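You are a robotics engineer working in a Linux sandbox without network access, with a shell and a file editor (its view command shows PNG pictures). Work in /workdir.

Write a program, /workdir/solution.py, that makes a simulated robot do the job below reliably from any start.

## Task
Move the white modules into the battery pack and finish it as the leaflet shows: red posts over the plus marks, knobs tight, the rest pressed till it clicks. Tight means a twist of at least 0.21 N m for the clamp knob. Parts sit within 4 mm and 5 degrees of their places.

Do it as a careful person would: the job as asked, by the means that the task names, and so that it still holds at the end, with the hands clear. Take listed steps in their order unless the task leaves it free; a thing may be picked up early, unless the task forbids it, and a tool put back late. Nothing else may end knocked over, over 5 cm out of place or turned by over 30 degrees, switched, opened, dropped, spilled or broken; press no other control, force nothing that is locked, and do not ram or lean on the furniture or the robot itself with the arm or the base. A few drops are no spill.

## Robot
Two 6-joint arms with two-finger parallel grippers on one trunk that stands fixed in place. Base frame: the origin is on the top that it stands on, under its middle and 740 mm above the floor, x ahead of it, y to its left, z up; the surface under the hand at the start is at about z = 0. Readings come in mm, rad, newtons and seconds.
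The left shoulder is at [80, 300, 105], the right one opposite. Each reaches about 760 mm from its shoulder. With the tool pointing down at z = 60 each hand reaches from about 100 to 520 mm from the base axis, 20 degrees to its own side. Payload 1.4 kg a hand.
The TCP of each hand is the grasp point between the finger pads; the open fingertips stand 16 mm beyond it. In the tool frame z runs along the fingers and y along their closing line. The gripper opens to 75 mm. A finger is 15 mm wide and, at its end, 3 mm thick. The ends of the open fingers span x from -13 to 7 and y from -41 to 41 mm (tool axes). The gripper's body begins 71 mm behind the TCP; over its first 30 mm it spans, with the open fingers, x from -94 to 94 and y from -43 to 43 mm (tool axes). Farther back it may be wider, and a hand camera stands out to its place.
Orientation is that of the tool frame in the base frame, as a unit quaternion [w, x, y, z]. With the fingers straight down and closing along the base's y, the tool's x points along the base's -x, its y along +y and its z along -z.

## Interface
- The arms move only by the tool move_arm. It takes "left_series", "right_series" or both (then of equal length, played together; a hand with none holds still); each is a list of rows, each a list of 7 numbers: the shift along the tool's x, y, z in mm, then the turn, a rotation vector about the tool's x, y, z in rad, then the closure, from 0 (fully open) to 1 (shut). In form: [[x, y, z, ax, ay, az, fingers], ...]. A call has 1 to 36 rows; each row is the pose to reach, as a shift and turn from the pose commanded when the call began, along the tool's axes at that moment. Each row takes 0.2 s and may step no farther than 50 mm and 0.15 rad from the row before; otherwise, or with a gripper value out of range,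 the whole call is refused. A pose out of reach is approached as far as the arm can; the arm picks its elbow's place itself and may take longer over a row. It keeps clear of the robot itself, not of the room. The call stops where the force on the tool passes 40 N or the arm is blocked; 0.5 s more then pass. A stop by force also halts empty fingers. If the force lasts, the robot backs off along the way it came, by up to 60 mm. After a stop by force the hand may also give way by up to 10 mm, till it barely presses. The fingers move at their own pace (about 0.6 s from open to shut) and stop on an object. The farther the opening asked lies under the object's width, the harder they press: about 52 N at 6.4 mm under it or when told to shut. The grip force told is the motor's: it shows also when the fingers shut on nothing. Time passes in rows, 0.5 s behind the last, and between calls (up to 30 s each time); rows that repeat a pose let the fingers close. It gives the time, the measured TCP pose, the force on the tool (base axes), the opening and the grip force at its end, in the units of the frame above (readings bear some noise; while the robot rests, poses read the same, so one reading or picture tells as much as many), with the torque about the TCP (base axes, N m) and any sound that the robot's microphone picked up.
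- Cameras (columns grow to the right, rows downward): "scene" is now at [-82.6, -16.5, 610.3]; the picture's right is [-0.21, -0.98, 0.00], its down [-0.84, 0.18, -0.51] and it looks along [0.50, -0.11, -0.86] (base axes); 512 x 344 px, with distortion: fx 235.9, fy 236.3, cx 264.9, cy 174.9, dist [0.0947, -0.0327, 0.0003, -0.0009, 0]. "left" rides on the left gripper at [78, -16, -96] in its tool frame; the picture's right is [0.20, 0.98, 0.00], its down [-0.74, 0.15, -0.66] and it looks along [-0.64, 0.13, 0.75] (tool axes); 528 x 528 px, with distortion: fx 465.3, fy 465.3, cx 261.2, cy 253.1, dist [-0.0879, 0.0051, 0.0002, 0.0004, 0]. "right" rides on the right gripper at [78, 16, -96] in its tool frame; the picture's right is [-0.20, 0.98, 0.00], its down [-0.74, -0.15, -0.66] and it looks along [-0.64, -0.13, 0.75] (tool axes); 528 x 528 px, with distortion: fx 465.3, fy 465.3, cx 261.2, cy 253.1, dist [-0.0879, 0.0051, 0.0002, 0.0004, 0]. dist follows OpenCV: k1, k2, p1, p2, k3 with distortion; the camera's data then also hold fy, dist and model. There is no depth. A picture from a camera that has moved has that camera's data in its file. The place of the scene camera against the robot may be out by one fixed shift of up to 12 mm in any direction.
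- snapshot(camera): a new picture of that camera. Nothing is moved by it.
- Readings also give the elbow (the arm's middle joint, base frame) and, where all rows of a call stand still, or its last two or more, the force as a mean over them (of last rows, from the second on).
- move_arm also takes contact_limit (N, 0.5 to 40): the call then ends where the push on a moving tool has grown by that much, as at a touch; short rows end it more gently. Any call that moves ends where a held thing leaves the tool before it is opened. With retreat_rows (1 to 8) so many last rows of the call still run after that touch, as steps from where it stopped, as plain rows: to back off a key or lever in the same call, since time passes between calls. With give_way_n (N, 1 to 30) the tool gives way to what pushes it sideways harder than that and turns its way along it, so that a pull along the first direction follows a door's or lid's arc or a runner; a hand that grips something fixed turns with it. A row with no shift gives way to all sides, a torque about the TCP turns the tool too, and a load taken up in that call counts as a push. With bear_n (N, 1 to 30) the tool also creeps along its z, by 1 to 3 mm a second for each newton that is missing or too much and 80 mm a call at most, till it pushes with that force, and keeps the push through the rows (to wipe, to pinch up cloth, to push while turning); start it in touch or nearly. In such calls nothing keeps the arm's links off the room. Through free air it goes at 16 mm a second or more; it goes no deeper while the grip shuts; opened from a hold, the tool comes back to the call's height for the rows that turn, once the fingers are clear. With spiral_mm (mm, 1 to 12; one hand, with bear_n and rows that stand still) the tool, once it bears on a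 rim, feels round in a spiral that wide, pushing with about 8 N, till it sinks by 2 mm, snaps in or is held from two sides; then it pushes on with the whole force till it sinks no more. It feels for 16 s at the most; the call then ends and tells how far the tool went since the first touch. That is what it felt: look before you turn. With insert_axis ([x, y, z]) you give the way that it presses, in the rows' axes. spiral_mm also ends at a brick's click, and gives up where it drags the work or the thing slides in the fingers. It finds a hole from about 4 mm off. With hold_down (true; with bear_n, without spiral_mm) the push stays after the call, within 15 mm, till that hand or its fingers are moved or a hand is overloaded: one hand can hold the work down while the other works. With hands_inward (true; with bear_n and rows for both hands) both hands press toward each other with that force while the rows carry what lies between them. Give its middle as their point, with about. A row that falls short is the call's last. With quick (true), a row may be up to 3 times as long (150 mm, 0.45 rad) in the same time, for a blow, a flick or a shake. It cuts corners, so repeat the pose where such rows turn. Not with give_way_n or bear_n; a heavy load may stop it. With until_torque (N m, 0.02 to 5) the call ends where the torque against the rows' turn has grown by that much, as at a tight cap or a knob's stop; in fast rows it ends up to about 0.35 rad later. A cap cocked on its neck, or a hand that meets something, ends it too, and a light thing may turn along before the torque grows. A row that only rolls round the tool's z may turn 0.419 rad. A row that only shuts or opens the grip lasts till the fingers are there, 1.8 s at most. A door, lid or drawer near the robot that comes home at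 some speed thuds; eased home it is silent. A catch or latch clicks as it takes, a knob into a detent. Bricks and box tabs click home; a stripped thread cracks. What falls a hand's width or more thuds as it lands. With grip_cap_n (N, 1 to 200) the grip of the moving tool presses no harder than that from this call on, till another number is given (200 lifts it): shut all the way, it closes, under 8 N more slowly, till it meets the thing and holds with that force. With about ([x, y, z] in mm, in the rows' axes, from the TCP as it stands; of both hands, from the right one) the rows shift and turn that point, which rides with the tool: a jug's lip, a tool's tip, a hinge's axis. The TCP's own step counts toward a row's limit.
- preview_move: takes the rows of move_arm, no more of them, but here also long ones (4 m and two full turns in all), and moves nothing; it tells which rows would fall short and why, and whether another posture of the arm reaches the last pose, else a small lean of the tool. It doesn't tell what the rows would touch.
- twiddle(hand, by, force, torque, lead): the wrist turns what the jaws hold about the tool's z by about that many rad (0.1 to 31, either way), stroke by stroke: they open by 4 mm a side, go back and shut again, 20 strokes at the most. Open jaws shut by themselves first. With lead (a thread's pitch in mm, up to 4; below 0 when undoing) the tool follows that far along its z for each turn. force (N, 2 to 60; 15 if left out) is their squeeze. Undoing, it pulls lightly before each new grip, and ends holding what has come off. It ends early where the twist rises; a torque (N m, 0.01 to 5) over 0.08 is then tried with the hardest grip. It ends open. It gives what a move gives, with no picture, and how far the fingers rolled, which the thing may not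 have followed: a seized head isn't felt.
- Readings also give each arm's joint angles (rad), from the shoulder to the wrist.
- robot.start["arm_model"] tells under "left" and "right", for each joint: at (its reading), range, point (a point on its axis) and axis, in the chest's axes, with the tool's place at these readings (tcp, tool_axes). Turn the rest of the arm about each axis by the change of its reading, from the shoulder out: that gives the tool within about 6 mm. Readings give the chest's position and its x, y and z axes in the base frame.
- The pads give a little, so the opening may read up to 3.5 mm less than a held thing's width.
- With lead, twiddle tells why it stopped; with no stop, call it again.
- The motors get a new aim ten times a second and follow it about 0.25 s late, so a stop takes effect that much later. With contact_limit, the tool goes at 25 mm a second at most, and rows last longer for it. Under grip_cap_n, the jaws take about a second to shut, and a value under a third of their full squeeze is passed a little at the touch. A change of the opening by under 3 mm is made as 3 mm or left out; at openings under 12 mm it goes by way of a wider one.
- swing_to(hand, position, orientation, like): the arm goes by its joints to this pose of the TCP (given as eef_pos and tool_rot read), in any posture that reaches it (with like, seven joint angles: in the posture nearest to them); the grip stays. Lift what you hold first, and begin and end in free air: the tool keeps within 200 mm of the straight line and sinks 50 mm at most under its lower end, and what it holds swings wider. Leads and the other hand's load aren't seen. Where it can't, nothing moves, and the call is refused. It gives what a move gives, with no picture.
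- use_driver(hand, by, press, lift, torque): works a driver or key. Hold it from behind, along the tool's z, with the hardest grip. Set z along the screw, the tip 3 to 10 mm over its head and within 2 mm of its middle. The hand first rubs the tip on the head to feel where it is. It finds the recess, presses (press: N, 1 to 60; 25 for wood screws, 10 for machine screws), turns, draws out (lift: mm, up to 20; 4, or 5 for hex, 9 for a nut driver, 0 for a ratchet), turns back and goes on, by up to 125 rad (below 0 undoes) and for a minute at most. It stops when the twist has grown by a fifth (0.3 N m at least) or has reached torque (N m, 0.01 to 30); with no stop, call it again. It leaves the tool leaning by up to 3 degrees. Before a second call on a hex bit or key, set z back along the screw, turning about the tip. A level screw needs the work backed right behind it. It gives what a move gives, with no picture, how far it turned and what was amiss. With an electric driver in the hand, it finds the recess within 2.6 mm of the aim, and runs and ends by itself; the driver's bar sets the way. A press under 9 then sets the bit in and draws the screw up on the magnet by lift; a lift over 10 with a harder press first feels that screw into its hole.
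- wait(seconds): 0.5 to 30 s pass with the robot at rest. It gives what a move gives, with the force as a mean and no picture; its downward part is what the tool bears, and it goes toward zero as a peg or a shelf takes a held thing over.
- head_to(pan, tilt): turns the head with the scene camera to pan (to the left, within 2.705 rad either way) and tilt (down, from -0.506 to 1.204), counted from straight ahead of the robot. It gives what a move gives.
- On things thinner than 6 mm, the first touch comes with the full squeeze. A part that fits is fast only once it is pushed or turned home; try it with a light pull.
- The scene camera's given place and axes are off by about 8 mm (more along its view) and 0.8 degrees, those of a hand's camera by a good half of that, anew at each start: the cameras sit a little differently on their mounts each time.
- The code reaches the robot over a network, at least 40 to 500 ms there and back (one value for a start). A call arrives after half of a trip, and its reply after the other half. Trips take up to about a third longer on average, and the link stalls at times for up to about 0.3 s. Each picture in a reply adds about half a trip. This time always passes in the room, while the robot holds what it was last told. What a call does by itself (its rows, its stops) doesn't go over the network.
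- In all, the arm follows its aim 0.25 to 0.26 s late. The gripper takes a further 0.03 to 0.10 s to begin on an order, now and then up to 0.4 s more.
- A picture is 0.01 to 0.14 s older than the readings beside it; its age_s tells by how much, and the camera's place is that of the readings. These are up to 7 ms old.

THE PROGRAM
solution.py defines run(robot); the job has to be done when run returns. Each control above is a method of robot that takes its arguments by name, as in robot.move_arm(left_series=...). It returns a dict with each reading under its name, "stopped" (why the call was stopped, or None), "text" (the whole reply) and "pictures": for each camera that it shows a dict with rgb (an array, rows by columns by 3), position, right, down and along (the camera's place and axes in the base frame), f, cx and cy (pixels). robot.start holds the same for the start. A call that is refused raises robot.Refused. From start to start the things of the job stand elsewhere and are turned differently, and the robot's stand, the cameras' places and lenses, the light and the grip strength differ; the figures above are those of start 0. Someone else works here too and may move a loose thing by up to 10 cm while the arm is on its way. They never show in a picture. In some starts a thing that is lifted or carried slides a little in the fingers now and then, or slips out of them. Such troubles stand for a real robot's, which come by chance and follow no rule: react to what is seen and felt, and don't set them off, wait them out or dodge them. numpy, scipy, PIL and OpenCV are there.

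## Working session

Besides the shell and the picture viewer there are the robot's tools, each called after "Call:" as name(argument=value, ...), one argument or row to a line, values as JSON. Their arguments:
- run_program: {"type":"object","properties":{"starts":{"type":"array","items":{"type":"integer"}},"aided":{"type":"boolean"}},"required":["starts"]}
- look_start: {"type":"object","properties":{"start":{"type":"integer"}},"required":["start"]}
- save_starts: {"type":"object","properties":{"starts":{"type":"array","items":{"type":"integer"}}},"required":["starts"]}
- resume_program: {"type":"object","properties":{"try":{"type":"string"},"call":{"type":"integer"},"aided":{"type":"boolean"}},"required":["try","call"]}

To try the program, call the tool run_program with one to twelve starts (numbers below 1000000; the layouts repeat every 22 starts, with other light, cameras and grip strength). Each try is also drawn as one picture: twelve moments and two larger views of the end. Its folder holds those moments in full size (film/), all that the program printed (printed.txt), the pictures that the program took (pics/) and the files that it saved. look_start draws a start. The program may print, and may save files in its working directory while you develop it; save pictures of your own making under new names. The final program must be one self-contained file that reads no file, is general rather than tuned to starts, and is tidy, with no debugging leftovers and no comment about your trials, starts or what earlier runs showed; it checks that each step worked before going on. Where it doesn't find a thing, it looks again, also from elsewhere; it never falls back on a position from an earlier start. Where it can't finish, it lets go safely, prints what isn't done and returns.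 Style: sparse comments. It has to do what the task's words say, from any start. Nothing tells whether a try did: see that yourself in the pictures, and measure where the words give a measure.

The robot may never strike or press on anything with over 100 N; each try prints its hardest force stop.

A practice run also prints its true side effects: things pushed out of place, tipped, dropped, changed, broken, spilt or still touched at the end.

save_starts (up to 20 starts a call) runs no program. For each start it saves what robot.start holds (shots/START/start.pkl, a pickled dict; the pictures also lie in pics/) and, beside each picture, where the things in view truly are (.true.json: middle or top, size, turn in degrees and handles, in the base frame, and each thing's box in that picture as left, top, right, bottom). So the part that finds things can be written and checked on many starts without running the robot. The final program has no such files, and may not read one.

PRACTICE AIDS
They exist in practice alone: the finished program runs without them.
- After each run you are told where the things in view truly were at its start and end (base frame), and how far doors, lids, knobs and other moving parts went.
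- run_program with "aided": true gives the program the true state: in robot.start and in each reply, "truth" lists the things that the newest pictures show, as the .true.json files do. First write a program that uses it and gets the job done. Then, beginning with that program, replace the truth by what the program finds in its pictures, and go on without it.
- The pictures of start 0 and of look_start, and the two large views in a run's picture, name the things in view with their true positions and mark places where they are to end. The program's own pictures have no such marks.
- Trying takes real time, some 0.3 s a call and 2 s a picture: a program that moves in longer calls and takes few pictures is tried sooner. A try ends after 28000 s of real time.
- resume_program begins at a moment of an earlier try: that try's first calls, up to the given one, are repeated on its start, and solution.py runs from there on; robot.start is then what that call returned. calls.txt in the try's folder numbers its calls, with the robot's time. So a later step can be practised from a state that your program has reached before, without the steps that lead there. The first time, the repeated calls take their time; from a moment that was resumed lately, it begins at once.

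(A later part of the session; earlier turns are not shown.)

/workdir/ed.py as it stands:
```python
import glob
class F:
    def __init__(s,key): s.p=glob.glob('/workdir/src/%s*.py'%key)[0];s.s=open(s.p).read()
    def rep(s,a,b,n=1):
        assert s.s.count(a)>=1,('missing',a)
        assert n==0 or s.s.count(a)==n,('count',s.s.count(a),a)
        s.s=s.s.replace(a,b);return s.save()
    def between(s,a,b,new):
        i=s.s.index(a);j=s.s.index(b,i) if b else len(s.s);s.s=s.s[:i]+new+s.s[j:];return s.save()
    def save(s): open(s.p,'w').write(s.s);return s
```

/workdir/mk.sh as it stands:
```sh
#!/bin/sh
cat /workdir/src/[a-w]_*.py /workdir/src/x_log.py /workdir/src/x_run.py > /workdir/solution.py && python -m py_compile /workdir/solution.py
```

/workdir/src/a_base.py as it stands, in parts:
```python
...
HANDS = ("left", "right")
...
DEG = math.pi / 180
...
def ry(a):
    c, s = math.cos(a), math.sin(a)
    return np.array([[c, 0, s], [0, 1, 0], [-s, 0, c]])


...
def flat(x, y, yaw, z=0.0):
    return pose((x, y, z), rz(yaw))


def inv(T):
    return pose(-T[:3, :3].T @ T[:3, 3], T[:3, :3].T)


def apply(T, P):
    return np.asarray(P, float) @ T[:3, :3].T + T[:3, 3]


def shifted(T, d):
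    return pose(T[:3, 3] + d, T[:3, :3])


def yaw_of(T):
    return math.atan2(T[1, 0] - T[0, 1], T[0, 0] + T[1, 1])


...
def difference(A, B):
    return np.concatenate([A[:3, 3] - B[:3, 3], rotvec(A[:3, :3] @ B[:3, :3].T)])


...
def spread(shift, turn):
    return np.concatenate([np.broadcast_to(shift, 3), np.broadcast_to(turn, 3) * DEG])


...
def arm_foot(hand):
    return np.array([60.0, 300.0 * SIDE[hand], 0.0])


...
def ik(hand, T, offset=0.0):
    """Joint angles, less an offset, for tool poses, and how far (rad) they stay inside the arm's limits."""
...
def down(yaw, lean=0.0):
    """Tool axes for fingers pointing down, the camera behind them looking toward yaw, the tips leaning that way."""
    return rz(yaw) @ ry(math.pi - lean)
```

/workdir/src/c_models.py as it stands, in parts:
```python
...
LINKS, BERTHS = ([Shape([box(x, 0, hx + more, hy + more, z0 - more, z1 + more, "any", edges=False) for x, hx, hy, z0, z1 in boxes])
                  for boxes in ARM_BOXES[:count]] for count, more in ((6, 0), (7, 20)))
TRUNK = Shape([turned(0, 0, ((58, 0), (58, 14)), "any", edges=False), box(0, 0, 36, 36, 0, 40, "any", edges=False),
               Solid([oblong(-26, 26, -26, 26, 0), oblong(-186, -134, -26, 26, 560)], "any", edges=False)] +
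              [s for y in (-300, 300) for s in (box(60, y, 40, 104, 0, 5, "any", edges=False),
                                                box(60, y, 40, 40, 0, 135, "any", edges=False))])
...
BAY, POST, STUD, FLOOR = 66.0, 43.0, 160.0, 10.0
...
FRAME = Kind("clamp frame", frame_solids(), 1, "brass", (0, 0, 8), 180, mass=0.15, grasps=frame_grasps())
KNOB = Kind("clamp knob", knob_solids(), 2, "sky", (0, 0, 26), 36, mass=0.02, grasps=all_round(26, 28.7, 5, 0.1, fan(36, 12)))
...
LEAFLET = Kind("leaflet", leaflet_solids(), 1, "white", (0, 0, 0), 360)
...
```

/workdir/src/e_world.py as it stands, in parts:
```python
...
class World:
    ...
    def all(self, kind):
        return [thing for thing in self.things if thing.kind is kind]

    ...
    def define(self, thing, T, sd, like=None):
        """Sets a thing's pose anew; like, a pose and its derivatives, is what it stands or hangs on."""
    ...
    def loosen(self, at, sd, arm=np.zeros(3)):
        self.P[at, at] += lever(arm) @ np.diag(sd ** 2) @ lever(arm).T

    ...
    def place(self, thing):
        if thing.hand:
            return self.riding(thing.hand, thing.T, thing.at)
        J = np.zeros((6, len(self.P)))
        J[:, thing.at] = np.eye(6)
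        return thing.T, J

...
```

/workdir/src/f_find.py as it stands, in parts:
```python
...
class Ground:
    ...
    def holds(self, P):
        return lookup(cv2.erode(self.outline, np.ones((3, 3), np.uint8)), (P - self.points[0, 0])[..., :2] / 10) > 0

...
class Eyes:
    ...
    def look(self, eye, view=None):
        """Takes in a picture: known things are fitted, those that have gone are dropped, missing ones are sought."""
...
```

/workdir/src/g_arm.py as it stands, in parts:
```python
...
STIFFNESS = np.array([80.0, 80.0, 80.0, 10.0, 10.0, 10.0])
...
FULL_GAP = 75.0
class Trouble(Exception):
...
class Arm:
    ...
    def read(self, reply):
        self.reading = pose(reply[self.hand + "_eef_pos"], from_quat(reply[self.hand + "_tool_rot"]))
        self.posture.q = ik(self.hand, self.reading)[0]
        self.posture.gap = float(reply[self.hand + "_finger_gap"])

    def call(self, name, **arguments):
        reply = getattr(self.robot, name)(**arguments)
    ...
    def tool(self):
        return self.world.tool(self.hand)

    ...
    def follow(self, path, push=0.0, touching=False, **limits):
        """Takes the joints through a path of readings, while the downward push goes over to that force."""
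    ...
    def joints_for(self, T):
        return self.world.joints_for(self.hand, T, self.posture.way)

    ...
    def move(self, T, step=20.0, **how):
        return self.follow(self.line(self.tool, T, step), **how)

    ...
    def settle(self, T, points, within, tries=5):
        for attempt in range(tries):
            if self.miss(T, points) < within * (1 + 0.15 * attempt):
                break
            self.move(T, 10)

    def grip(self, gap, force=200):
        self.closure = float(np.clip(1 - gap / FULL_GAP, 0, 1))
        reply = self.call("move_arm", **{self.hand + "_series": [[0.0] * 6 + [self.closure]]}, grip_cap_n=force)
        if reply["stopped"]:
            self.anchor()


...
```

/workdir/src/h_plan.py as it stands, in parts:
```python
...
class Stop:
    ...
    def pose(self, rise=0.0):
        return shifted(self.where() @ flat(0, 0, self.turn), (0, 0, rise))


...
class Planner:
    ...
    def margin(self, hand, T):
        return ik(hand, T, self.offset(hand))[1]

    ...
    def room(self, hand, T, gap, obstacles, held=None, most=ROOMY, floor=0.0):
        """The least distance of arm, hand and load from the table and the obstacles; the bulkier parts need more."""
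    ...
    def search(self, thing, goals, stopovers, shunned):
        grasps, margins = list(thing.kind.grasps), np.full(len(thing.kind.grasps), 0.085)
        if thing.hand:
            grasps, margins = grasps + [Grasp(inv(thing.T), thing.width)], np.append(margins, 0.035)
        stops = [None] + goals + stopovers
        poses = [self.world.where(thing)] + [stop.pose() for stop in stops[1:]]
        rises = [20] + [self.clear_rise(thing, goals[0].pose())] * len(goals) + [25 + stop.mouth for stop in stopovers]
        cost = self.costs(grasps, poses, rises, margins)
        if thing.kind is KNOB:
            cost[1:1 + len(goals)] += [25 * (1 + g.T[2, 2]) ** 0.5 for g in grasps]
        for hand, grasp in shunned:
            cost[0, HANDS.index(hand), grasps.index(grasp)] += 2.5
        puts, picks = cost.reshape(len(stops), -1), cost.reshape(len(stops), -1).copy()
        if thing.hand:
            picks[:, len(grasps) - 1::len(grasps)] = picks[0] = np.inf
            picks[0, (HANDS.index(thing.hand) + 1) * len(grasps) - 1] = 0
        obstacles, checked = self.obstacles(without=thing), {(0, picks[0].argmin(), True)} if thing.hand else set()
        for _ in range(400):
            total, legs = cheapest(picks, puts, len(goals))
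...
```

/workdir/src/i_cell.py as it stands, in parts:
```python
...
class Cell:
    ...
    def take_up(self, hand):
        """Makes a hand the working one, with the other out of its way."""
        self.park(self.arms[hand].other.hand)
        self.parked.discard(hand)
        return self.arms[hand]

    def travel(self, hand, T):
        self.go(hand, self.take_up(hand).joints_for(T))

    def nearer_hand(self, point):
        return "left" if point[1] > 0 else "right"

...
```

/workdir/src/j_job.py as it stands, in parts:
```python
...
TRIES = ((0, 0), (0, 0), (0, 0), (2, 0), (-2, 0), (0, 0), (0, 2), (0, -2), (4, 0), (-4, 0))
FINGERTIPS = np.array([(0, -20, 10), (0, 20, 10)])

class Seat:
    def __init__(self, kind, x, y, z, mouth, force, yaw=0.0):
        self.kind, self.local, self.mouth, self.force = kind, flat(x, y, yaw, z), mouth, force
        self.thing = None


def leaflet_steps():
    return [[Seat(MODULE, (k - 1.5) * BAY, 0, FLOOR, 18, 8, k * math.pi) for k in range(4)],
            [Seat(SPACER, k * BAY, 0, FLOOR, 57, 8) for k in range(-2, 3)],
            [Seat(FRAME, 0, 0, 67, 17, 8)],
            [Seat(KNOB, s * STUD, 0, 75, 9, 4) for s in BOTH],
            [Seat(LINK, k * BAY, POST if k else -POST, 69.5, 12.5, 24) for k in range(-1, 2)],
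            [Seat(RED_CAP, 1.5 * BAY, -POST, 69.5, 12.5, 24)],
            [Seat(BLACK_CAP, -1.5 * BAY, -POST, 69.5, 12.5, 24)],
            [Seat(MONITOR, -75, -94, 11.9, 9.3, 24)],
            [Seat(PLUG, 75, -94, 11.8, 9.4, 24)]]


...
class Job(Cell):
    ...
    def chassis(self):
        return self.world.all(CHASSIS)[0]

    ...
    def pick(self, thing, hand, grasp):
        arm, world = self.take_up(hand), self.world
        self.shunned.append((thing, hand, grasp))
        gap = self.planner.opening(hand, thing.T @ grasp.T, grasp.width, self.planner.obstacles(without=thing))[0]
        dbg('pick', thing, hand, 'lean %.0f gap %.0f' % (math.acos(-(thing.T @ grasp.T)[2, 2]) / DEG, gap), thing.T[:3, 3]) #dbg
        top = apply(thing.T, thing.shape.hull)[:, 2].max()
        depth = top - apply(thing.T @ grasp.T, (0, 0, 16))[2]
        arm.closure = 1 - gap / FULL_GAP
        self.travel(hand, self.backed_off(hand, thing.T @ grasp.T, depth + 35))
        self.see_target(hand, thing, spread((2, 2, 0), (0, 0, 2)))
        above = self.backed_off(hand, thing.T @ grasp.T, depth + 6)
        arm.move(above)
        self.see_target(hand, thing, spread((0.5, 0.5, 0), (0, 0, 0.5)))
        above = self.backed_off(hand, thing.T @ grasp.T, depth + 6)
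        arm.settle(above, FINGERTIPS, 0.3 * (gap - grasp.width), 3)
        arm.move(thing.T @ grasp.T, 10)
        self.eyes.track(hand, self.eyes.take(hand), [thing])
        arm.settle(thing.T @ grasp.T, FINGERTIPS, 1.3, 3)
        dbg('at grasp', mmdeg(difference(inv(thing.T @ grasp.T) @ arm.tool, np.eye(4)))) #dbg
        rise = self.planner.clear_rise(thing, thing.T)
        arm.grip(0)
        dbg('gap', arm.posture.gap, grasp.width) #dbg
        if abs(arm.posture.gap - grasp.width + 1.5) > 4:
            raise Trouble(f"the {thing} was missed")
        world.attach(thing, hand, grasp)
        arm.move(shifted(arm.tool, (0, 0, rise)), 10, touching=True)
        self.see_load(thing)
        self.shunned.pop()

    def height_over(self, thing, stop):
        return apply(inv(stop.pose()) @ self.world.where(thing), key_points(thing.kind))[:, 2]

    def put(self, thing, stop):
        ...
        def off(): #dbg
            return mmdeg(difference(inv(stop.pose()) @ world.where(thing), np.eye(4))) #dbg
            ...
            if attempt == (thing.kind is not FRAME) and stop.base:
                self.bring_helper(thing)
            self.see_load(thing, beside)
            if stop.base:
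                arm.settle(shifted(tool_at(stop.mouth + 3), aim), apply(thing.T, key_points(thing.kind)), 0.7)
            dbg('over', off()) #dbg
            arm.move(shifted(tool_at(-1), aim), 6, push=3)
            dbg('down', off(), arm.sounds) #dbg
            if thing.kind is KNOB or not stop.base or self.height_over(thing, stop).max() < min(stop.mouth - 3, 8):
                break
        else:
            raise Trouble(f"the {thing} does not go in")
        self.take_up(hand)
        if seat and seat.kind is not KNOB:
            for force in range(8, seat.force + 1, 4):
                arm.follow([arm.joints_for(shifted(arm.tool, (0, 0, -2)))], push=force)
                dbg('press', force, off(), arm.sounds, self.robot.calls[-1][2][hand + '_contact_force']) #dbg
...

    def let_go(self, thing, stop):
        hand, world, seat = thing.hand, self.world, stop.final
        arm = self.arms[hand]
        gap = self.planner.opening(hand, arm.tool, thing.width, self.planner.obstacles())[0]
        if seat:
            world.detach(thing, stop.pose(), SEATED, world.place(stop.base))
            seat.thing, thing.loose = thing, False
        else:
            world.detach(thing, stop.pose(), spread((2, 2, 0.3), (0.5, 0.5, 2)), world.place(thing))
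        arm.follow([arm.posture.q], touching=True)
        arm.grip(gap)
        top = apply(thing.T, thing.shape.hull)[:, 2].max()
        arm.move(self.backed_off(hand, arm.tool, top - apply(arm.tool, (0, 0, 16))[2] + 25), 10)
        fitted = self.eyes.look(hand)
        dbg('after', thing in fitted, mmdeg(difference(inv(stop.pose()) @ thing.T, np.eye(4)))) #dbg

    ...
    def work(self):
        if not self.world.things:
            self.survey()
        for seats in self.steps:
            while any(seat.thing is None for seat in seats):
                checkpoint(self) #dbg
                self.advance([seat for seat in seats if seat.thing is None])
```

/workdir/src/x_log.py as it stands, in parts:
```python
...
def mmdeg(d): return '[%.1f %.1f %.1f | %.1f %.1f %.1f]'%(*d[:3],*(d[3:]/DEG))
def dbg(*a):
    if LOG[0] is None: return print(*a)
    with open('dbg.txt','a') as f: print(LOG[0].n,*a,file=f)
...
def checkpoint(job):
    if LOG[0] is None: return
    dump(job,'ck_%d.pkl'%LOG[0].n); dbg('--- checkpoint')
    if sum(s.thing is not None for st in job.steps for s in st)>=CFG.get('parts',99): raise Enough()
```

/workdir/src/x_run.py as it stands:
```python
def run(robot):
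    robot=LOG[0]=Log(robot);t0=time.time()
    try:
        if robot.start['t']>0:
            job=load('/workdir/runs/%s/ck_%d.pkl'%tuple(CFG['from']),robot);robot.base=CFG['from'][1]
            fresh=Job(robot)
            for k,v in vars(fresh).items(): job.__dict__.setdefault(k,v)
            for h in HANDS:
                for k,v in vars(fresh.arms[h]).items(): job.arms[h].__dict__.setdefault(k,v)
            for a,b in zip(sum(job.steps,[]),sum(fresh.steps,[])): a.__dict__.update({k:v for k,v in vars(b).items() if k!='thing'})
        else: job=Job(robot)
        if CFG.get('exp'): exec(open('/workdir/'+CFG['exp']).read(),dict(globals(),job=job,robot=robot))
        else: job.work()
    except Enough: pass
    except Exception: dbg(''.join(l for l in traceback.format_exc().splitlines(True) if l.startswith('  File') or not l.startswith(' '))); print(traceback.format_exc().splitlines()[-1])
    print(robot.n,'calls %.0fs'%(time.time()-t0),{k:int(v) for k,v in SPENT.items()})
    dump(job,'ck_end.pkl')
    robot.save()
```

```bash
cd /workdir; cat > /tmp/e.py <<'EOF'
from ed import F
j=F('j')
j.rep('Seat(FRAME, 0, 0, 67, 17, 8)','Seat(FRAME, 0, 0, 67.5, 16.5, 8)')
j.rep('Seat(KNOB, s * STUD, 0, 75, 9, 4)','Seat(KNOB, s * STUD, 0, 81.8, 2.2, 0)')
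j.between('''            if thing.kind is KNOB or not stop.base or''','''    def let_go''','''            if thing.kind is KNOB and seat:
                if self.start_thread(thing, stop):
                    break
            elif not stop.base or self.height_over(thing, stop).max() < min(stop.mouth - 3, 8):
                break
        else:
            raise Trouble(f"the {thing} does not go in")
        self.take_up(hand)
        if seat:
            for force in range(8, seat.force + 1, 4):
                arm.follow([arm.joints_for(shifted(arm.tool, (0, 0, -2)))], push=force)
                dbg('press', force, off(), arm.sounds, self.robot.calls[-1][2][hand + '_contact_force']) #dbg
                if arm.sounds:
                    break
            arm.sounds.clear()
        self.let_go(thing, stop)

    def orbit(self, hand, T, axis, way):
        """Poses of the tool round a knob, a fifth of a flat apart, as far as the arm's limits and the room allow."""
        obstacles = [(shape, at) for shape, at in self.planner.obstacles(hand) if shape in (LEAFLET.shape, TRUNK, *BERTHS)]
        poses = [T]
        while len(poses) < 40:
            T = pose(axis) @ flat(0, 0, way * NOTCH) @ pose(-axis) @ T
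            if self.planner.margin(hand, T) < 0.06 or self.planner.room(hand, T, KNOB_GAP, obstacles) < 8:
                break
            poses.append(T)
        return poses

    def start_thread(self, thing, stop):
        """Turns the knob onto its stud and tries it with a light pull."""
        arm, T = self.arms[thing.hand], stop.pose() @ inv(thing.T)
        self.take_up(thing.hand)
        poses = self.orbit(thing.hand, T, stop.pose()[:3, 3], -1)
        arm.follow([arm.joints_for(T) for T in poses], push=3, until_torque=0.3)
        turned_by, low = yaw_of(arm.tool @ inv(T)), arm.tool
        arm.follow([arm.joints_for(shifted(low, (0, 0, 5)))], push=-3)
        rise = arm.tool[2, 3] - low[2, 3]
        dbg('thread', len(poses), turned_by / DEG, 'rise', rise) #dbg
        arm.follow([arm.joints_for(low)], touching=True)
        if rise < 3.5:
            stop.turn += turned_by
        return rise < 3.5

    def tighten(self, seat):
        knob, world = seat.thing, self.world

        def hold(yaw):
            return pose(apply(self.chassis.T, (*seat.local[:2, 3], 112)), down(yaw))

        def strokes(hand):
            """For a hand, the yaws of one stroke."""
            T = hold(math.atan2(*(knob.T[:3, 3] - arm_foot(hand))[1::-1]))
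            back, on = (self.orbit(hand, T, T[:3, 3], way) for way in (1, -1))
            return [yaw_of(T @ pose(R=ry(math.pi))) for T in back[:0:-1] + on]

        hand = max(HANDS, key=lambda hand: self.planner.margin(hand, shifted(hold(0), (0, 0, 25))))
        arm = self.take_up(hand)
        yaws = strokes(hand)
        arm.closure = 1 - KNOB_GAP / FULL_GAP
        self.travel(hand, shifted(hold(yaws[1]), (0, 0, 25)))
        self.eyes.look(hand)
        arm.move(hold(yaws[0]), 10)
        for _ in range(30):
            arm.settle(hold(yaws[0]), FINGERTIPS, 1.8, 3)
            arm.grip(0)
            if not arm.holds(KNOB.grasps[0].width):
                raise Trouble("the knob was missed")
            twist = 0.0
            if arm.follow([arm.joints_for(hold(yaw)) for yaw in yaws[1:]], touching=True, until_torque=0.3):
                now = yaw_of(arm.tool @ pose(R=ry(math.pi)))
                for k in range(1, int(min((now - yaws[-1] + 0.3) % (2 * math.pi) - 0.3, 0.8) / 0.07)):
                    q = arm.joints_for(hold(now - 0.07 * k))
                    arm.follow([q], touching=True)
                    twist = (STIFFNESS[5] * (q - arm.posture.q)[5] + arm.torque[2]) / 2
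                    dbg('twist %.2f %.2f' % (twist, arm.torque[2]), arm.posture.gap) #dbg
                    if twist > TIGHT or not arm.holds(KNOB.grasps[0].width):
                        break
            dbg('stroke', len(yaws), mmdeg(difference(arm.tool, hold(yaws[-1]))), arm.torque, arm.posture.gap) #dbg
            arm.grip(KNOB_GAP)
            if twist > TIGHT:
                break
            now = yaw_of(arm.tool @ pose(R=ry(math.pi)))
            arm.follow([arm.joints_for(hold(yaw)) for yaw in yaws[min(int(((yaws[0] - now + 0.3) % (2 * math.pi) - 0.3) / NOTCH), len(yaws) - 1)::-1]])
        else:
            raise Trouble("the knob does not get tight")
        world.define(knob, shifted(knob.T, (0, 0, self.chassis.T[2, 3] + 75.3 - knob.T[2, 3])), spread((0.4, 0.4, 3), (0.3, 0.3, 10)),
                     world.place(self.chassis))
        world.loosen(world.all(FRAME)[0].at, spread((0.5, 0.5, 1.5), (0.7, 0.7, 0)))
        arm.move(shifted(arm.tool, (0, 0, 30)), 10)
        fitted = self.eyes.look(hand)
        dbg('tight', knob in fitted, mmdeg(difference(inv(self.chassis.T @ seat.local) @ knob.T, np.eye(4)))) #dbg
        seat.fast = True

''')
j.rep('''        self.thing = None
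''','''        self.thing, self.fast = None, False
''')
j.rep('''FINGERTIPS = ''','''NOTCH, KNOB_GAP, TIGHT = 7.2 * DEG, 48.0, 0.42
FINGERTIPS = ''')
j.rep('''if seat.thing is None])
''','''if seat.thing is None])
            for seat in sorted(seats, key=lambda seat: self.nearer_hand(seat.thing.T[:3, 3]) in self.parked):
                if seat.kind is KNOB and not seat.fast:
                    checkpoint(self) #dbg
                    self.tighten(seat)
''')
j.rep('''if abs(arm.posture.gap - grasp.width + 1.5) > 4:''','''if not arm.holds(grasp.width):''')
g=F('g')
g.rep('''        self.posture.gap = float(reply[self.hand + "_finger_gap"])
''','''        self.posture.gap = float(reply[self.hand + "_finger_gap"])
        self.torque = np.array(reply[self.hand + "_torque"], float)
''')
g.rep('''    def grip(self, gap, force=200):''','''    def holds(self, width):
        return self.closure == 1 and abs(self.posture.gap - width + 1) < 4

    def grip(self, gap):''')
g.rep(', grip_cap_n=force)',')')
h=F('h')
h.rep('''            cost[1:1 + len(goals)] += [25 * (1 + g.T[2, 2]) ** 0.5 for g in grasps]
''','''            tools = np.array(poses[1:1 + len(goals)])[:, None] @ np.array([g.T for g in grasps])
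            for k, hand in enumerate(HANDS):
                cost[1:1 + len(goals), k] += 25 * (1 + tools[..., 2, 2]).clip(0) ** 0.5 + (ik(hand, tools)[0][..., 5] + 1.6).clip(0)
''')
x=F('x_run')
x.rep("if k!='thing'","if k not in ('thing','fast')")
x.rep("zip(sum(job.steps,[]),sum(fresh.steps,[])): a.","zip(sum(job.steps,[]),sum(fresh.steps,[])): a.__dict__.setdefault('fast',False);a.")
EOF
python /tmp/e.py; echo '{"parts":19,"from":["019_start17",425]}' > cfg.json; ./mk.sh
```

```text
(no output)
```

```bash
cd /workdir; cat > /tmp/e.py <<'EOF'
from ed import F
j=F('j')
j.rep('''        hand = max(HANDS, key=lambda hand: self.planner.margin(hand, shifted(hold(0), (0, 0, 25))))
''','''        circle = np.array([hold(yaw) for yaw in np.arange(50) * NOTCH])
        hand = max(HANDS, key=lambda hand: np.clip(self.planner.margin(hand, circle), 0, 0.25).sum() + 0.3 * (hand not in self.parked))
''')
EOF
python /tmp/e.py; ./mk.sh
```

```text
(no output)
```

Call:
resume_program(
  try="runs/019_start17",
  call=425,
)

```text
start 17: the program ran to its end; ended at 2454 s after 574 calls; force stops 0; side effects: pk plug is still touched; picture: runs/023_start17/film.png
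truly, at the start (base frame, mm): pack chassis middle [310.0, 48.0, 42.0], turned -92.0 degrees; pack module middle [274.0, 302.0, 36.0], turned 87.0 degrees; pack module middle [301.0, 390.0, 36.0], turned -80.0 degrees; pack module middle [472.0, 293.0, 36.0], turned -100.0 degrees; pack module middle [514.0, 414.0, 36.0], turned -3.0 degrees; cooling spacer middle [481.0, -185.0, 47.0], turned -89.0 degrees; cooling spacer middle [482.0, -229.0, 47.0], turned -89.0 degrees; cooling spacer middle [482.0, -273.0, 47.0], turned -89.0 degrees; cooling spacer middle [483.0, -317.0, 47.0], turned -89.0 degrees; cooling spacer middle [483.0, -361.0, 47.0], turned -89.0 degrees; clamp frame middle [507.0, 34.0, 18.0], turned -94.0 degrees; clamp knob middle [275.0, -199.0, 15.0], turned -110.0 degrees; clamp knob middle [159.0, -442.0, 15.0], turned 91.0 degrees; busbar link middle [137.0, -49.0, 9.0], turned -60.0 degrees; busbar link middle [92.0, -154.0, 9.0], turned 55.0 degrees; busbar link middle [603.0, -277.0, 9.0], turned -21.0 degrees
truly, at the end (base frame, mm): pack chassis middle [310.0, 48.0, 42.0], turned -92.0 degrees; pack module middle [334.0, 81.0, 46.0], turned 88.0 degrees; pack module middle [336.0, 146.0, 46.0], turned -92.0 degrees; pack module middle [332.0, 15.0, 46.0], turned -92.0 degrees; pack module middle [330.0, -52.0, 46.0], turned 88.0 degrees; cooling spacer middle [331.0, -18.0, 51.0], turned -92.0 degrees; cooling spacer middle [338.0, 180.0, 51.0], turned 87.0 degrees; cooling spacer middle [335.0, 114.0, 51.0], turned -92.0 degrees; cooling spacer middle [329.0, -84.0, 51.0], turned -91.0 degrees; cooling spacer middle [334.0, 47.0, 51.0], turned -92.0 degrees; clamp frame middle [332.0, 49.0, 72.0], turned -92.0 degrees; clamp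 knob middle [339.0, 208.0, 90.0], turned 115.0 degrees; clamp knob middle [328.0, -112.0, 91.0], turned -70.0 degrees; busbar link middle [291.0, 49.0, 80.0], turned -92.0 degrees; busbar link middle [379.0, 112.0, 80.0], turned 88.0 degrees; busbar link middle [374.0, -20.0, 80.0], turned 88.0 degrees
<run_path>.Trouble: the service plug was missed
999 calls 1010s {'move_arm': 892, 'snapshot': 58, 'swing_to': 20}
```

```bash
cd /workdir; cat $(ls -d runs/*|tail -1)/dbg.txt | cut -c1-200
```

```text
425 --- checkpoint
425 costs [0.4, 0.4]
427 pick clamp knob right lean 0 gap 49 [ 159.6 -444.1    0. ]
433 at grasp [-0.0 0.3 0.9 | -0.2 0.3 -0.3]
434 gap 27.7 28.7
436 load 0.61 0.7 [0.4 0.0 0.1 | 0.3 0.2 -0.0]
436 --- checkpoint
436 put clamp knob [160.    0.   81.8] lean 0 [ 330.6 -113.5   81.8]
438 load 0.57 0.4 [-0.1 -0.0 0.2 | 0.1 -0.0 -0.0]
440 load 0.56 0.1 [-0.0 -0.0 0.1 | 0.0 0.1 -0.1]
441 over [-0.4 0.1 6.3 | -0.1 -0.1 0.1]
442 down [-0.1 0.0 0.6 | 0.2 0.2 0.2] []
445 thread 33 129.4366427738985 rise 0.6665414313272038
450 after True [-0.3 0.3 0.0 | -0.1 -0.1 -0.0]
450 --- checkpoint
450 costs [3.6]
450 pick clamp knob right lean 0 gap 49 [ 276.5 -199.7   -0.1]
456 at grasp [0.0 -0.9 0.5 | 0.0 0.1 0.4]
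457 gap 28.9 28.7
459 load 0.59 1.4 [-0.0 0.3 -0.7 | -0.2 -0.3 -0.0]
459 --- checkpoint
459 put clamp knob False lean 0 [130.  80.   0.]
461 load 0.56 0.1 [0.0 0.0 -0.1 | -0.0 -0.1 -0.0]
463 load 0.60 0.1 [0.0 0.0 -0.1 | -0.0 -0.0 0.1]
463 over [-0.2 0.0 6.2 | -0.1 -0.1 -0.0]
464 down [-2.4 0.2 -0.4 | 0.1 0.6 0.1] []
468 after True [-2.2 -0.8 0.4 | -0.2 -0.4 1.8]
468 --- checkpoint
468 costs [0.6]
469 pick clamp knob left lean 0 gap 49 [129.6  77.7   0.4]
475 at grasp [0.7 0.2 0.3 | -0.1 0.1 -0.1]
476 gap 28.9 28.7
478 load 0.62 1.2 [-0.5 0.2 -0.1 | -0.4 0.2 0.2]
478 --- checkpoint
478 put clamp knob [-160.     0.    81.8] lean 0 [342.5 206.1  81.5]
480 load 0.67 0.2 [-0.1 -0.0 0.1 | -0.0 0.0 0.2]
482 load 0.65 0.2 [-0.0 0.1 0.1 | -0.1 -0.0 0.1]
484 over [0.1 -0.6 4.7 | -0.1 -0.1 -0.1]
485 down [0.4 1.6 1.0 | 0.2 0.1 -0.1] []
488 thread 34 120.64224413132365 rise 0.2052971045500982
493 after True [-0.0 0.7 0.0 | -0.1 0.0 -0.0]
493 --- checkpoint
501 stroke 34 [-0.2 0.3 -1.2 | -0.2 0.2 -0.0] [ 0.1  0.1 -0. ] 28.9
507 stroke 34 [-0.0 -0.5 -0.8 | -0.2 0.1 -0.0] [0.1 0.  0. ] 27.7
513 stroke 34 [-0.3 -0.5 -0.3 | -0.3 0.2 -0.2] [0.2 0.1 0. ] 28.9
519 stroke 34 [0.3 -0.1 -0.2 | -0.2 -0.0 -0.3] [ 0.   0.3 -0. ] 28.1
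525 stroke 34 [0.3 -0.2 -0.5 | -0.1 0.1 0.1] [0.1 0.1 0.1] 28.1
531 stroke 34 [0.6 0.2 -1.1 | -0.1 0.1 -0.3] [ 0.1  0.3 -0.1] 28.9
537 stroke 34 [0.1 -0.2 -0.6 | -0.1 0.1 -0.2] [-0.2  0.1  0. ] 27.7
543 stroke 34 [0.8 0.5 -0.6 | -0.1 0.1 -0.2] [0.1 0.2 0.1] 28.5
549 stroke 34 [0.1 0.3 -1.4 | -0.0 0.3 -0.7] [ 0.   0.2 -0. ] 28.1
554 STOPPED stopped in row 15 (left hand): the torque grew by the amount asked; the commanded pose is now the measured one
554 KEYS {'stopped in row 15 (left hand)': 'the torque grew by the amount asked; the commanded pose is now the measured one'}
556 twist 0.39 0.35 28.1
557 twist 0.35 0.35 28.1
558 twist 0.37 0.35 28.1
559 twist 0.40 0.39 28.1
560 twist 0.47 0.47 28.1
560 stroke 34 [0.4 0.1 -0.1 | -0.3 0.3 134.4] [-0.2  0.1  0.5] 28.1
563 tight True [0.1 -0.5 -5.3 | 0.1 -0.0 67.5]
563 --- checkpoint
571 stroke 34 [0.2 1.4 -0.7 | -0.1 0.1 0.3] [-0. -0.  0.] 28.5
577 stroke 34 [0.1 -0.0 -0.8 | -0.5 0.0 0.6] [-0.   0.1  0. ] 27.7
583 stroke 34 [0.5 1.1 -0.2 | -0.1 -0.1 0.3] [ 0.1 -0.   0. ] 28.9
588 STOPPED stopped in row 8 (right hand): the torque grew by the amount asked; the commanded pose is now the measured one
588 KEYS {'stopped in row 8 (right hand)': 'the torque grew by the amount asked; the commanded pose is now the measured one'}
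590 twist 0.19 0.12 27.7
591 twist 0.07 0.04 27.7
592 twist 0.18 0.13 27.7
593 twist 0.13 0.11 27.7
594 twist 0.12 0.10 27.7
595 twist 0.15 0.10 27.7
596 twist 0.11 0.07 27.7
597 twist 0.14 0.10 27.7
598 twist 0.15 0.12 27.7
599 twist 0.13 0.12 27.7
599 stroke 34 [-0.4 -0.7 -0.1 | -0.1 0.5 164.0] [-0.1 -0.2  0.1] 27.7
604 STOPPED stopped in row 7 (right hand): the torque grew by the amount asked; the commanded pose is now the measured one
604 KEYS {'stopped in row 7 (right hand)': 'the torque grew by the amount asked; the commanded pose is now the measured one'}
606 twist 0.14 0.10 27.7
607 twist 0.16 0.14 27.7
608 twist 0.13 0.07 27.7
609 twist 0.17 0.16 27.7
610 twist 0.13 0.10 27.7
611 twist 0.11 0.08 27.7
612 twist 0.11 0.08 27.7
613 twist 0.16 0.12 27.7
614 twist 0.18 0.18 27.7
615 twist 0.11 0.07 27.7
615 stroke 34 [-0.4 0.2 -0.3 | -0.1 0.2 169.0] [ 0.1 -0.2  0.1] 27.7
620 stroke 34 [0.4 0.1 -0.4 | -0.3 -0.4 1.0] [0.2 0.4 0.2] 27.7
625 STOPPED stopped in row 3 (right hand): the torque grew by the amount asked; the commanded pose is now the measured one
625 KEYS {'stopped in row 3 (right hand)': 'the torque grew by the amount asked; the commanded pose is now the measured one'}
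627 twist 0.22 0.16 28.9
628 twist 0.20 0.13 28.9
629 twist 0.22 0.14 28.9
630 twist 0.18 0.12 28.9
631 twist 0.18 0.14 28.9
632 twist 0.21 0.20 28.9
633 twist 0.17 0.10 28.9
634 twist 0.23 0.21 28.9
635 twist 0.19 0.14 28.9
636 twist 0.13 0.09 28.9
636 stroke 34 [-0.2 -0.2 -0.0 | -0.2 -0.4 -167.4] [-0.1 -0.1  0.1] 28.9
640 STOPPED stopped in row 3 (right hand): the torque grew by the amount asked; the commanded pose is now the measured one
640 KEYS {'stopped in row 3 (right hand)': 'the torque grew by the amount asked; the commanded pose is now the measured one'}
642 twist 0.24 0.20 28.5
643 twist 0.24 0.19 28.5
644 twist 0.27 0.25 28.5
645 twist 0.15 0.10 28.5
646 twist 0.26 0.21 28.5
647 twist 0.19 0.10 28.5
648 twist 0.28 0.21 28.5
649 twist 0.22 0.18 28.5
650 twist 0.22 0.19 28.5
651 twist 0.20 0.18 28.5
651 stroke 34 [-0.3 -0.1 0.4 | 0.0 -0.4 -167.0] [-0.1  0.   0.2] 28.5
655 STOPPED stopped in row 3 (right hand): the torque grew by the amount asked; the commanded pose is now the measured one
655 KEYS {'stopped in row 3 (right hand)': 'the torque grew by the amount asked; the commanded pose is now the measured one'}
657 twist 0.25 0.18 27.7
658 twist 0.23 0.18 27.7
659 twist 0.27 0.24 27.7
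660 twist 0.26 0.22 27.7
661 twist 0.18 0.11 27.7
662 twist 0.20 0.16 27.7
663 twist 0.23 0.19 27.7
664 twist 0.23 0.19 27.7
665 twist 0.20 0.11 27.7
666 twist 0.21 0.17 27.7
666 stroke 34 [-0.5 -0.2 0.4 | -0.1 -0.3 -165.8] [ 0.  -0.   0.2] 27.7
670 STOPPED stopped in row 3 (right hand): the torque grew by the amount asked; the commanded pose is now the measured one
670 KEYS {'stopped in row 3 (right hand)': 'the torque grew by the amount asked; the commanded pose is now the measured one'}
672 twist 0.22 0.17 27.4
673 twist 0.22 0.20 27.4
674 twist 0.21 0.11 27.4
675 twist 0.24 0.19 27.4
676 twist 0.24 0.19 27.7
677 twist 0.21 0.16 27.7
678 twist 0.22 0.17 27.7
679 twist 0.26 0.22 27.7
680 twist 0.23 0.17 27.7
681 twist 0.26 0.19 27.7
681 stroke 34 [-0.7 1.3 -0.5 | -0.1 -0.2 -168.0] [-0.2  0.3  0.2] 27.7
685 STOPPED stopped in row 3 (right hand): the torque grew by the amount asked; the commanded pose is now the measured one
685 KEYS {'stopped in row 3 (right hand)': 'the torque grew by the amount asked; the commanded pose is now the measured one'}
687 twist 0.29 0.28 27.4
688 twist 0.22 0.16 27.4
689 twist 0.29 0.27 27.4
690 twist 0.29 0.25 27.4
691 twist 0.20 0.17 27.4
692 twist 0.27 0.22 27.4
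693 twist 0.22 0.17 27.4
694 twist 0.27 0.22 27.4
695 twist 0.25 0.19 27.4
696 twist 0.29 0.23 27.4
696 stroke 34 [-0.7 1.7 -0.8 | -0.2 -0.1 -169.2] [-0.  -0.   0.2] 27.4
700 STOPPED stopped in row 3 (right hand): the torque grew by the amount asked; the commanded pose is now the measured one
700 KEYS {'stopped in row 3 (right hand)': 'the torque grew by the amount asked; the commanded pose is now the measured one'}
702 twist 0.28 0.23 27.4
703 twist 0.23 0.14 27.4
704 twist 0.29 0.25 27.4
705 twist 0.15 0.15 27.4
706 twist 0.14 0.18 27.4
707 twist 0.18 0.21 27.4
708 twist 0.17 0.18 27.4
709 twist 0.17 0.19 27.4
710 twist 0.16 0.15 27.4
711 twist 0.16 0.18 27.4
711 stroke 34 [-0.5 2.0 0.4 | 0.2 0.3 -171.8] [ 0.1 -0.1  0.2] 27.4
716 stroke 34 [-0.1 -1.2 -1.2 | -0.7 -0.2 0.4] [-0.   0.   0.1] 27.4
721 STOPPED stopped in row 21 (right hand): the torque grew by the amount asked; the commanded pose is now the measured one
721 KEYS {'stopped in row 21 (right hand)': 'the torque grew by the amount asked; the commanded pose is now the measured one'}
723 twist 0.29 0.27 28.9
724 twist 0.23 0.22 28.9
725 twist 0.24 0.22 28.9
726 twist 0.25 0.22 28.9
727 twist 0.24 0.22 28.9
728 twist 0.26 0.26 28.9
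729 twist 0.20 0.15 28.9
730 twist 0.25 0.23 28.9
731 twist 0.25 0.23 28.9
732 twist 0.21 0.17 28.9
732 stroke 34 [0.2 0.4 -0.4 | -0.3 -0.2 71.7] [-0.4  0.1  0.2] 28.9
736 STOPPED stopped in row 4 (right hand): the torque grew by the amount asked; the commanded pose is now the measured one
736 KEYS {'stopped in row 4 (right hand)': 'the torque grew by the amount asked; the commanded pose is now the measured one'}
738 twist 0.28 0.21 27.7
739 twist 0.25 0.20 27.7
740 twist 0.26 0.23 27.7
741 twist 0.27 0.24 27.7
742 twist 0.29 0.29 27.7
743 twist 0.25 0.22 27.7
744 twist 0.25 0.23 27.7
745 twist 0.29 0.24 27.7
746 twist 0.34 0.32 27.7
747 twist 0.23 0.21 27.7
747 stroke 34 [-0.5 0.0 0.5 | -0.1 -0.2 -167.3] [ 0.1 -0.   0.2] 27.7
751 STOPPED stopped in row 3 (right hand): the torque grew by the amount asked; the commanded pose is now the measured one
751 KEYS {'stopped in row 3 (right hand)': 'the torque grew by the amount asked; the commanded pose is now the measured one'}
753 twist 0.32 0.26 27.7
754 twist 0.22 0.20 27.4
755 twist 0.26 0.26 27.4
756 twist 0.30 0.27 27.4
757 twist 0.27 0.25 27.4
758 twist 0.27 0.26 27.4
759 twist 0.25 0.24 27.7
760 twist 0.33 0.31 27.7
761 twist 0.25 0.24 27.7
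762 twist 0.31 0.29 27.7
762 stroke 34 [-0.4 1.6 0.6 | 0.1 0.1 -169.1] [-0.2  0.2  0.3] 27.7
766 STOPPED stopped in row 3 (right hand): the torque grew by the amount asked; the commanded pose is now the measured one
766 KEYS {'stopped in row 3 (right hand)': 'the torque grew by the amount asked; the commanded pose is now the measured one'}
768 twist 0.33 0.28 27.4
769 twist 0.24 0.20 27.4
770 twist 0.28 0.27 27.4
771 twist 0.32 0.27 27.4
772 twist 0.33 0.30 27.4
773 twist 0.32 0.27 27.4
774 twist 0.29 0.28 27.4
775 twist 0.34 0.34 27.4
776 twist 0.28 0.26 27.4
777 twist 0.29 0.24 27.4
777 stroke 34 [-0.6 2.2 -1.0 | -0.3 0.1 -169.8] [ 0.  -0.1  0.2] 27.4
781 STOPPED stopped in row 3 (right hand): the torque grew by the amount asked; the commanded pose is now the measured one
781 KEYS {'stopped in row 3 (right hand)': 'the torque grew by the amount asked; the commanded pose is now the measured one'}
783 twist 0.36 0.31 27.4
784 twist 0.31 0.28 27.4
785 twist 0.31 0.29 27.4
786 twist 0.29 0.24 27.4
787 twist 0.36 0.34 27.4
788 twist 0.33 0.29 27.4
789 twist 0.30 0.28 27.7
790 twist 0.32 0.28 27.7
791 twist 0.37 0.35 27.7
792 twist 0.33 0.28 27.7
792 stroke 34 [-0.7 2.4 0.6 | -0.1 0.1 -170.7] [-0.1  0.   0.3] 27.7
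796 STOPPED stopped in row 3 (right hand): the torque grew by the amount asked; the commanded pose is now the measured one
796 KEYS {'stopped in row 3 (right hand)': 'the torque grew by the amount asked; the commanded pose is now the measured one'}
798 twist 0.38 0.34 27.4
799 twist 0.32 0.30 27.4
800 twist 0.37 0.34 27.4
801 twist 0.32 0.29 27.4
802 twist 0.39 0.31 27.4
803 twist 0.37 0.32 27.4
804 twist 0.38 0.33 27.4
805 twist 0.36 0.33 27.4
806 twist 0.44 0.40 27.4
806 stroke 34 [-0.8 1.9 0.1 | -0.2 -0.2 -165.0] [-0.1  0.3  0.4] 27.4
809 tight True [0.7 0.1 -4.4 | 0.1 0.2 45.8]
809 --- checkpoint
809 costs [0.6, 1.5, 0.9]
810 pick busbar link left lean 10 gap 40 [139.2 -49.   -0.2]
819 at grasp [0.3 2.4 0.3 | -0.1 0.1 -0.3]
820 gap 19.4 19.8
822 load 0.70 1.6 [-0.6 0.1 -0.5 | -0.3 0.0 0.2]
822 --- checkpoint
822 put busbar link [  0.  -43.   69.5] lean 10 [293.5  48.1  69.2]
824 load 0.62 0.3 [0.1 0.0 0.1 | -0.0 0.3 -0.0]
826 load 0.62 0.0 [0.0 -0.0 -0.0 | -0.0 0.0 -0.0]
831 over [1.9 -1.5 15.0 | 0.1 -0.1 0.5]
832 down [-1.7 0.6 2.3 | 0.2 -0.0 -0.2] []
833 press 8 [-0.9 -0.4 2.6 | 0.2 0.0 0.2] [] [0.9, -1.4, 12.1]
834 press 12 [-0.3 -0.6 2.3 | 0.2 -0.0 0.2] [] [0.4, -0.8, 16.4]
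835 press 16 [-0.2 -0.5 1.9 | 0.1 0.1 0.2] [] [-0.2, -1.5, 20.4]
836 KEYS {'heard': 'snap'}
836 press 20 [0.4 0.8 0.4 | 0.2 0.0 0.2] ['snap'] [0.2, -1.2, 21.5]
840 after True [-0.8 -0.1 0.8 | 0.2 -0.1 0.0]
840 --- checkpoint
840 costs [1.6, 1.0]
840 pick busbar link left lean 20 gap 40 [  93.4 -154.5   -0. ]
849 at grasp [0.9 1.8 -1.0 | -0.0 -0.1 -0.3]
850 gap 19.4 19.8
852 load 0.66 1.3 [-0.5 0.0 -0.3 | -0.2 0.2 0.3]
852 --- checkpoint
852 put busbar link [-66.   43.   69.5] lean 21 [381.9 110.8  69.3]
854 load 0.59 1.7 [0.2 0.0 0.0 | -0.2 0.7 0.1]
856 load 0.58 0.2 [0.1 0.0 0.0 | -0.1 0.2 -0.0]
861 over [0.8 -0.1 16.0 | -0.0 -0.0 0.1]
862 down [-1.6 0.3 2.8 | 0.0 0.1 -0.2] []
863 press 8 [-0.1 -0.2 3.0 | -0.1 0.2 -0.1] [] [3.0, -1.1, 11.7]
864 press 12 [0.8 -0.9 2.9 | -0.4 0.2 0.1] [] [-0.4, 0.8, 15.7]
865 press 16 [0.9 -0.7 2.5 | -0.5 0.1 0.0] [] [1.5, -0.7, 19.1]
866 KEYS {'heard': 'snap'}
866 press 20 [1.7 1.3 0.1 | -0.2 0.1 -0.0] ['snap'] [0.0, -2.2, 22.1]
870 after True [-0.4 -0.4 0.8 | 0.1 -0.0 -0.1]
870 --- checkpoint
870 costs [1.6]
871 pick busbar link right lean 30 gap 34 [ 604.2 -281.2    0.2]
879 at grasp [0.1 -1.0 -0.3 | -0.0 0.2 -0.1]
880 gap 19.0 19.8
882 load 0.61 1.7 [0.6 0.1 -0.3 | 0.2 0.2 -0.4]
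882 --- checkpoint
882 put busbar link [66.  43.  69.5] lean 30 [376.7 -21.9  69.4]
884 load 0.67 0.2 [0.1 0.0 -0.1 | 0.0 0.1 -0.1]
886 load 0.67 0.1 [0.0 0.0 -0.1 | 0.0 -0.0 -0.0]
888 over [0.5 -0.2 15.0 | -0.2 0.0 -0.2]
889 down [0.4 -0.2 1.9 | -0.0 -0.5 0.2] []
890 press 8 [0.3 -0.2 2.5 | -0.0 -0.4 0.1] [] [2.5, 1.1, 11.3]
891 press 12 [0.7 -0.2 2.1 | 0.1 -0.2 0.1] [] [2.7, 1.0, 15.1]
892 press 16 [0.9 -1.2 1.2 | 0.2 -0.1 0.2] [] [-0.1, 0.4, 17.9]
893 KEYS {'heard': 'snap'}
893 press 20 [1.9 -3.7 -1.5 | -0.3 -0.3 0.4] ['snap'] [2.2, 1.2, 22.1]
897 after True [-0.1 0.4 1.2 | -0.2 0.1 -0.0]
897 --- checkpoint
897 costs [0.1]
897 pick red cap right lean 12 gap 40 [ 402.  -377.9    0. ]
904 at grasp [-0.5 -0.5 0.5 | -0.0 0.0 -0.1]
905 gap 18.6 20
907 load 0.59 1.1 [0.7 -0.3 -0.2 | 0.1 0.2 0.0]
907 --- checkpoint
907 put red cap [ 99.  -43.   69.5] lean 12 [289.2 -51.9  69.3]
909 load 0.70 0.9 [0.2 0.0 -0.5 | 0.1 -0.2 -0.0]
911 load 0.66 0.1 [0.1 -0.0 -0.1 | 0.1 0.0 -0.0]
913 over [-0.4 -0.0 15.9 | -0.0 0.1 -0.0]
914 down [0.9 0.1 1.6 | 0.1 0.0 -0.0] []
915 KEYS {'heard': 'snap'}
915 press 8 [0.9 0.3 0.6 | 0.1 -0.1 0.1] ['snap'] [0.9, 1.6, 11.3]
919 after True [0.4 -1.1 0.7 | 0.2 0.0 0.0]
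919 --- checkpoint
919 costs [1.1]
919 pick black cap right lean 24 gap 40 [ 359.3 -277.6   -0.1]
925 at grasp [0.2 0.0 -0.2 | 0.2 -0.1 -0.2]
926 gap 18.6 20
928 load 0.61 0.5 [-0.3 -0.1 -0.3 | -0.0 -0.1 -0.1]
928 --- checkpoint
928 put black cap [-99.  -43.   69.5] lean 24 [297.  147.3  69.1]
931 load 0.75 0.1 [0.1 0.0 -0.1 | 0.0 0.2 -0.0]
933 load 0.76 0.0 [0.0 -0.0 -0.0 | 0.1 -0.0 0.0]
937 over [-0.5 0.5 17.2 | 0.1 0.2 -0.0]
938 down [-1.0 -1.5 3.9 | 0.3 0.5 0.3] []
939 press 8 [-0.8 -0.7 2.9 | 0.6 0.5 0.3] [] [-0.4, 3.6, 9.7]
940 KEYS {'heard': 'snap'}
940 press 12 [-0.5 0.5 2.2 | 1.0 0.7 0.4] ['snap'] [0.4, 5.0, 16.0]
944 after True [0.1 0.3 0.2 | -0.0 -0.0 -0.0]
944 --- checkpoint
944 costs [6.6]
946 pick cell monitor left lean 18 gap 75 [160.9 426.4  10.8]
953 at grasp [-0.3 1.1 0.3 | -0.1 -0.0 -0.4]
954 gap 55.1 56.4
956 load 0.74 4.3 [1.3 0.3 0.3 | 0.2 0.2 -0.0]
956 --- checkpoint
956 put cell monitor False lean 18 [117.7  68.7  10.9]
959 load 0.71 0.1 [0.0 0.0 0.0 | 0.1 -0.0 0.0]
960 KEYS {'left hand out of reach, approached as far as the arm can': "row 3 (row 3: the arm would meet the robot's body; short by 4.0 mm and 0.0 rad)"}
962 load 0.71 0.1 [-0.0 -0.0 0.1 | 0.0 0.1 0.0]
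962 over [1.9 -8.8 -2.0 | -0.6 0.1 -0.1]
963 KEYS {'left hand out of reach, approached as far as the arm can': "row 1 (row 1: the arm would meet the robot's body; short by 5.0 mm and 0.017 rad)"}
964 down [2.3 -8.0 -2.7 | -0.8 0.1 -0.2] []
967 KEYS {'left hand out of reach, approached as far as the arm can': "row 1 (row 1: the arm would meet the robot's body; short by 7.0 mm and 0.017 rad)"}
969 after True [-2.7 0.5 -8.5 | 0.2 4.6 0.2]
969 --- checkpoint
969 costs [2.7]
969 pick cell monitor left lean 36 gap 63 [111.1  62.7  10.4]
975 at grasp [0.1 0.2 -0.1 | 0.1 -0.0 0.2]
976 gap 55.1 56.4
978 load 0.63 2.8 [0.3 -0.2 -1.1 | 0.5 -0.5 0.1]
978 --- checkpoint
978 put cell monitor [-75.  -94.   11.9] lean 55 [245.5 124.5  11.5]
980 load 0.75 0.8 [0.2 -0.3 -0.1 | 0.2 0.2 0.2]
982 load 0.75 1.0 [0.2 -0.2 -0.3 | 0.2 -0.0 0.1]
983 over [-0.0 0.0 13.3 | 0.0 0.2 0.0]
984 down [-0.3 1.4 3.5 | 1.3 -0.1 0.1] []
985 press 8 [-1.6 2.1 3.1 | 1.7 0.2 0.1] [] [-1.9, -0.9, 10.9]
986 KEYS {'heard': 'snap'}
986 press 12 [-2.2 2.4 2.7 | 2.1 0.8 0.1] ['snap'] [-1.8, -0.9, 16.9]
989 KEYS {'left hand out of reach, approached as far as the arm can': "row 7 (row 7: the arm would meet the robot's body; short by 10.0 mm and 0.0 rad)"}
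991 after True [-0.1 0.3 0.3 | -0.1 0.1 -0.2]
991 --- checkpoint
991 costs [5.3]
991 pick service plug left lean 4 gap 52 [354.4 521.5  14.8]
998 at grasp [-0.7 -0.0 0.7 | -0.2 -0.3 0.1]
999 gap 45.6 42.1
999 Traceback (most recent call last):
  File "solution.py", line 2183, in run
  File "solution.py", line 2117, in work
  File "solution.py", line 2109, in advance
  File "solution.py", line 1951, in pick
<run_path>.Trouble: the service plug was missed
```

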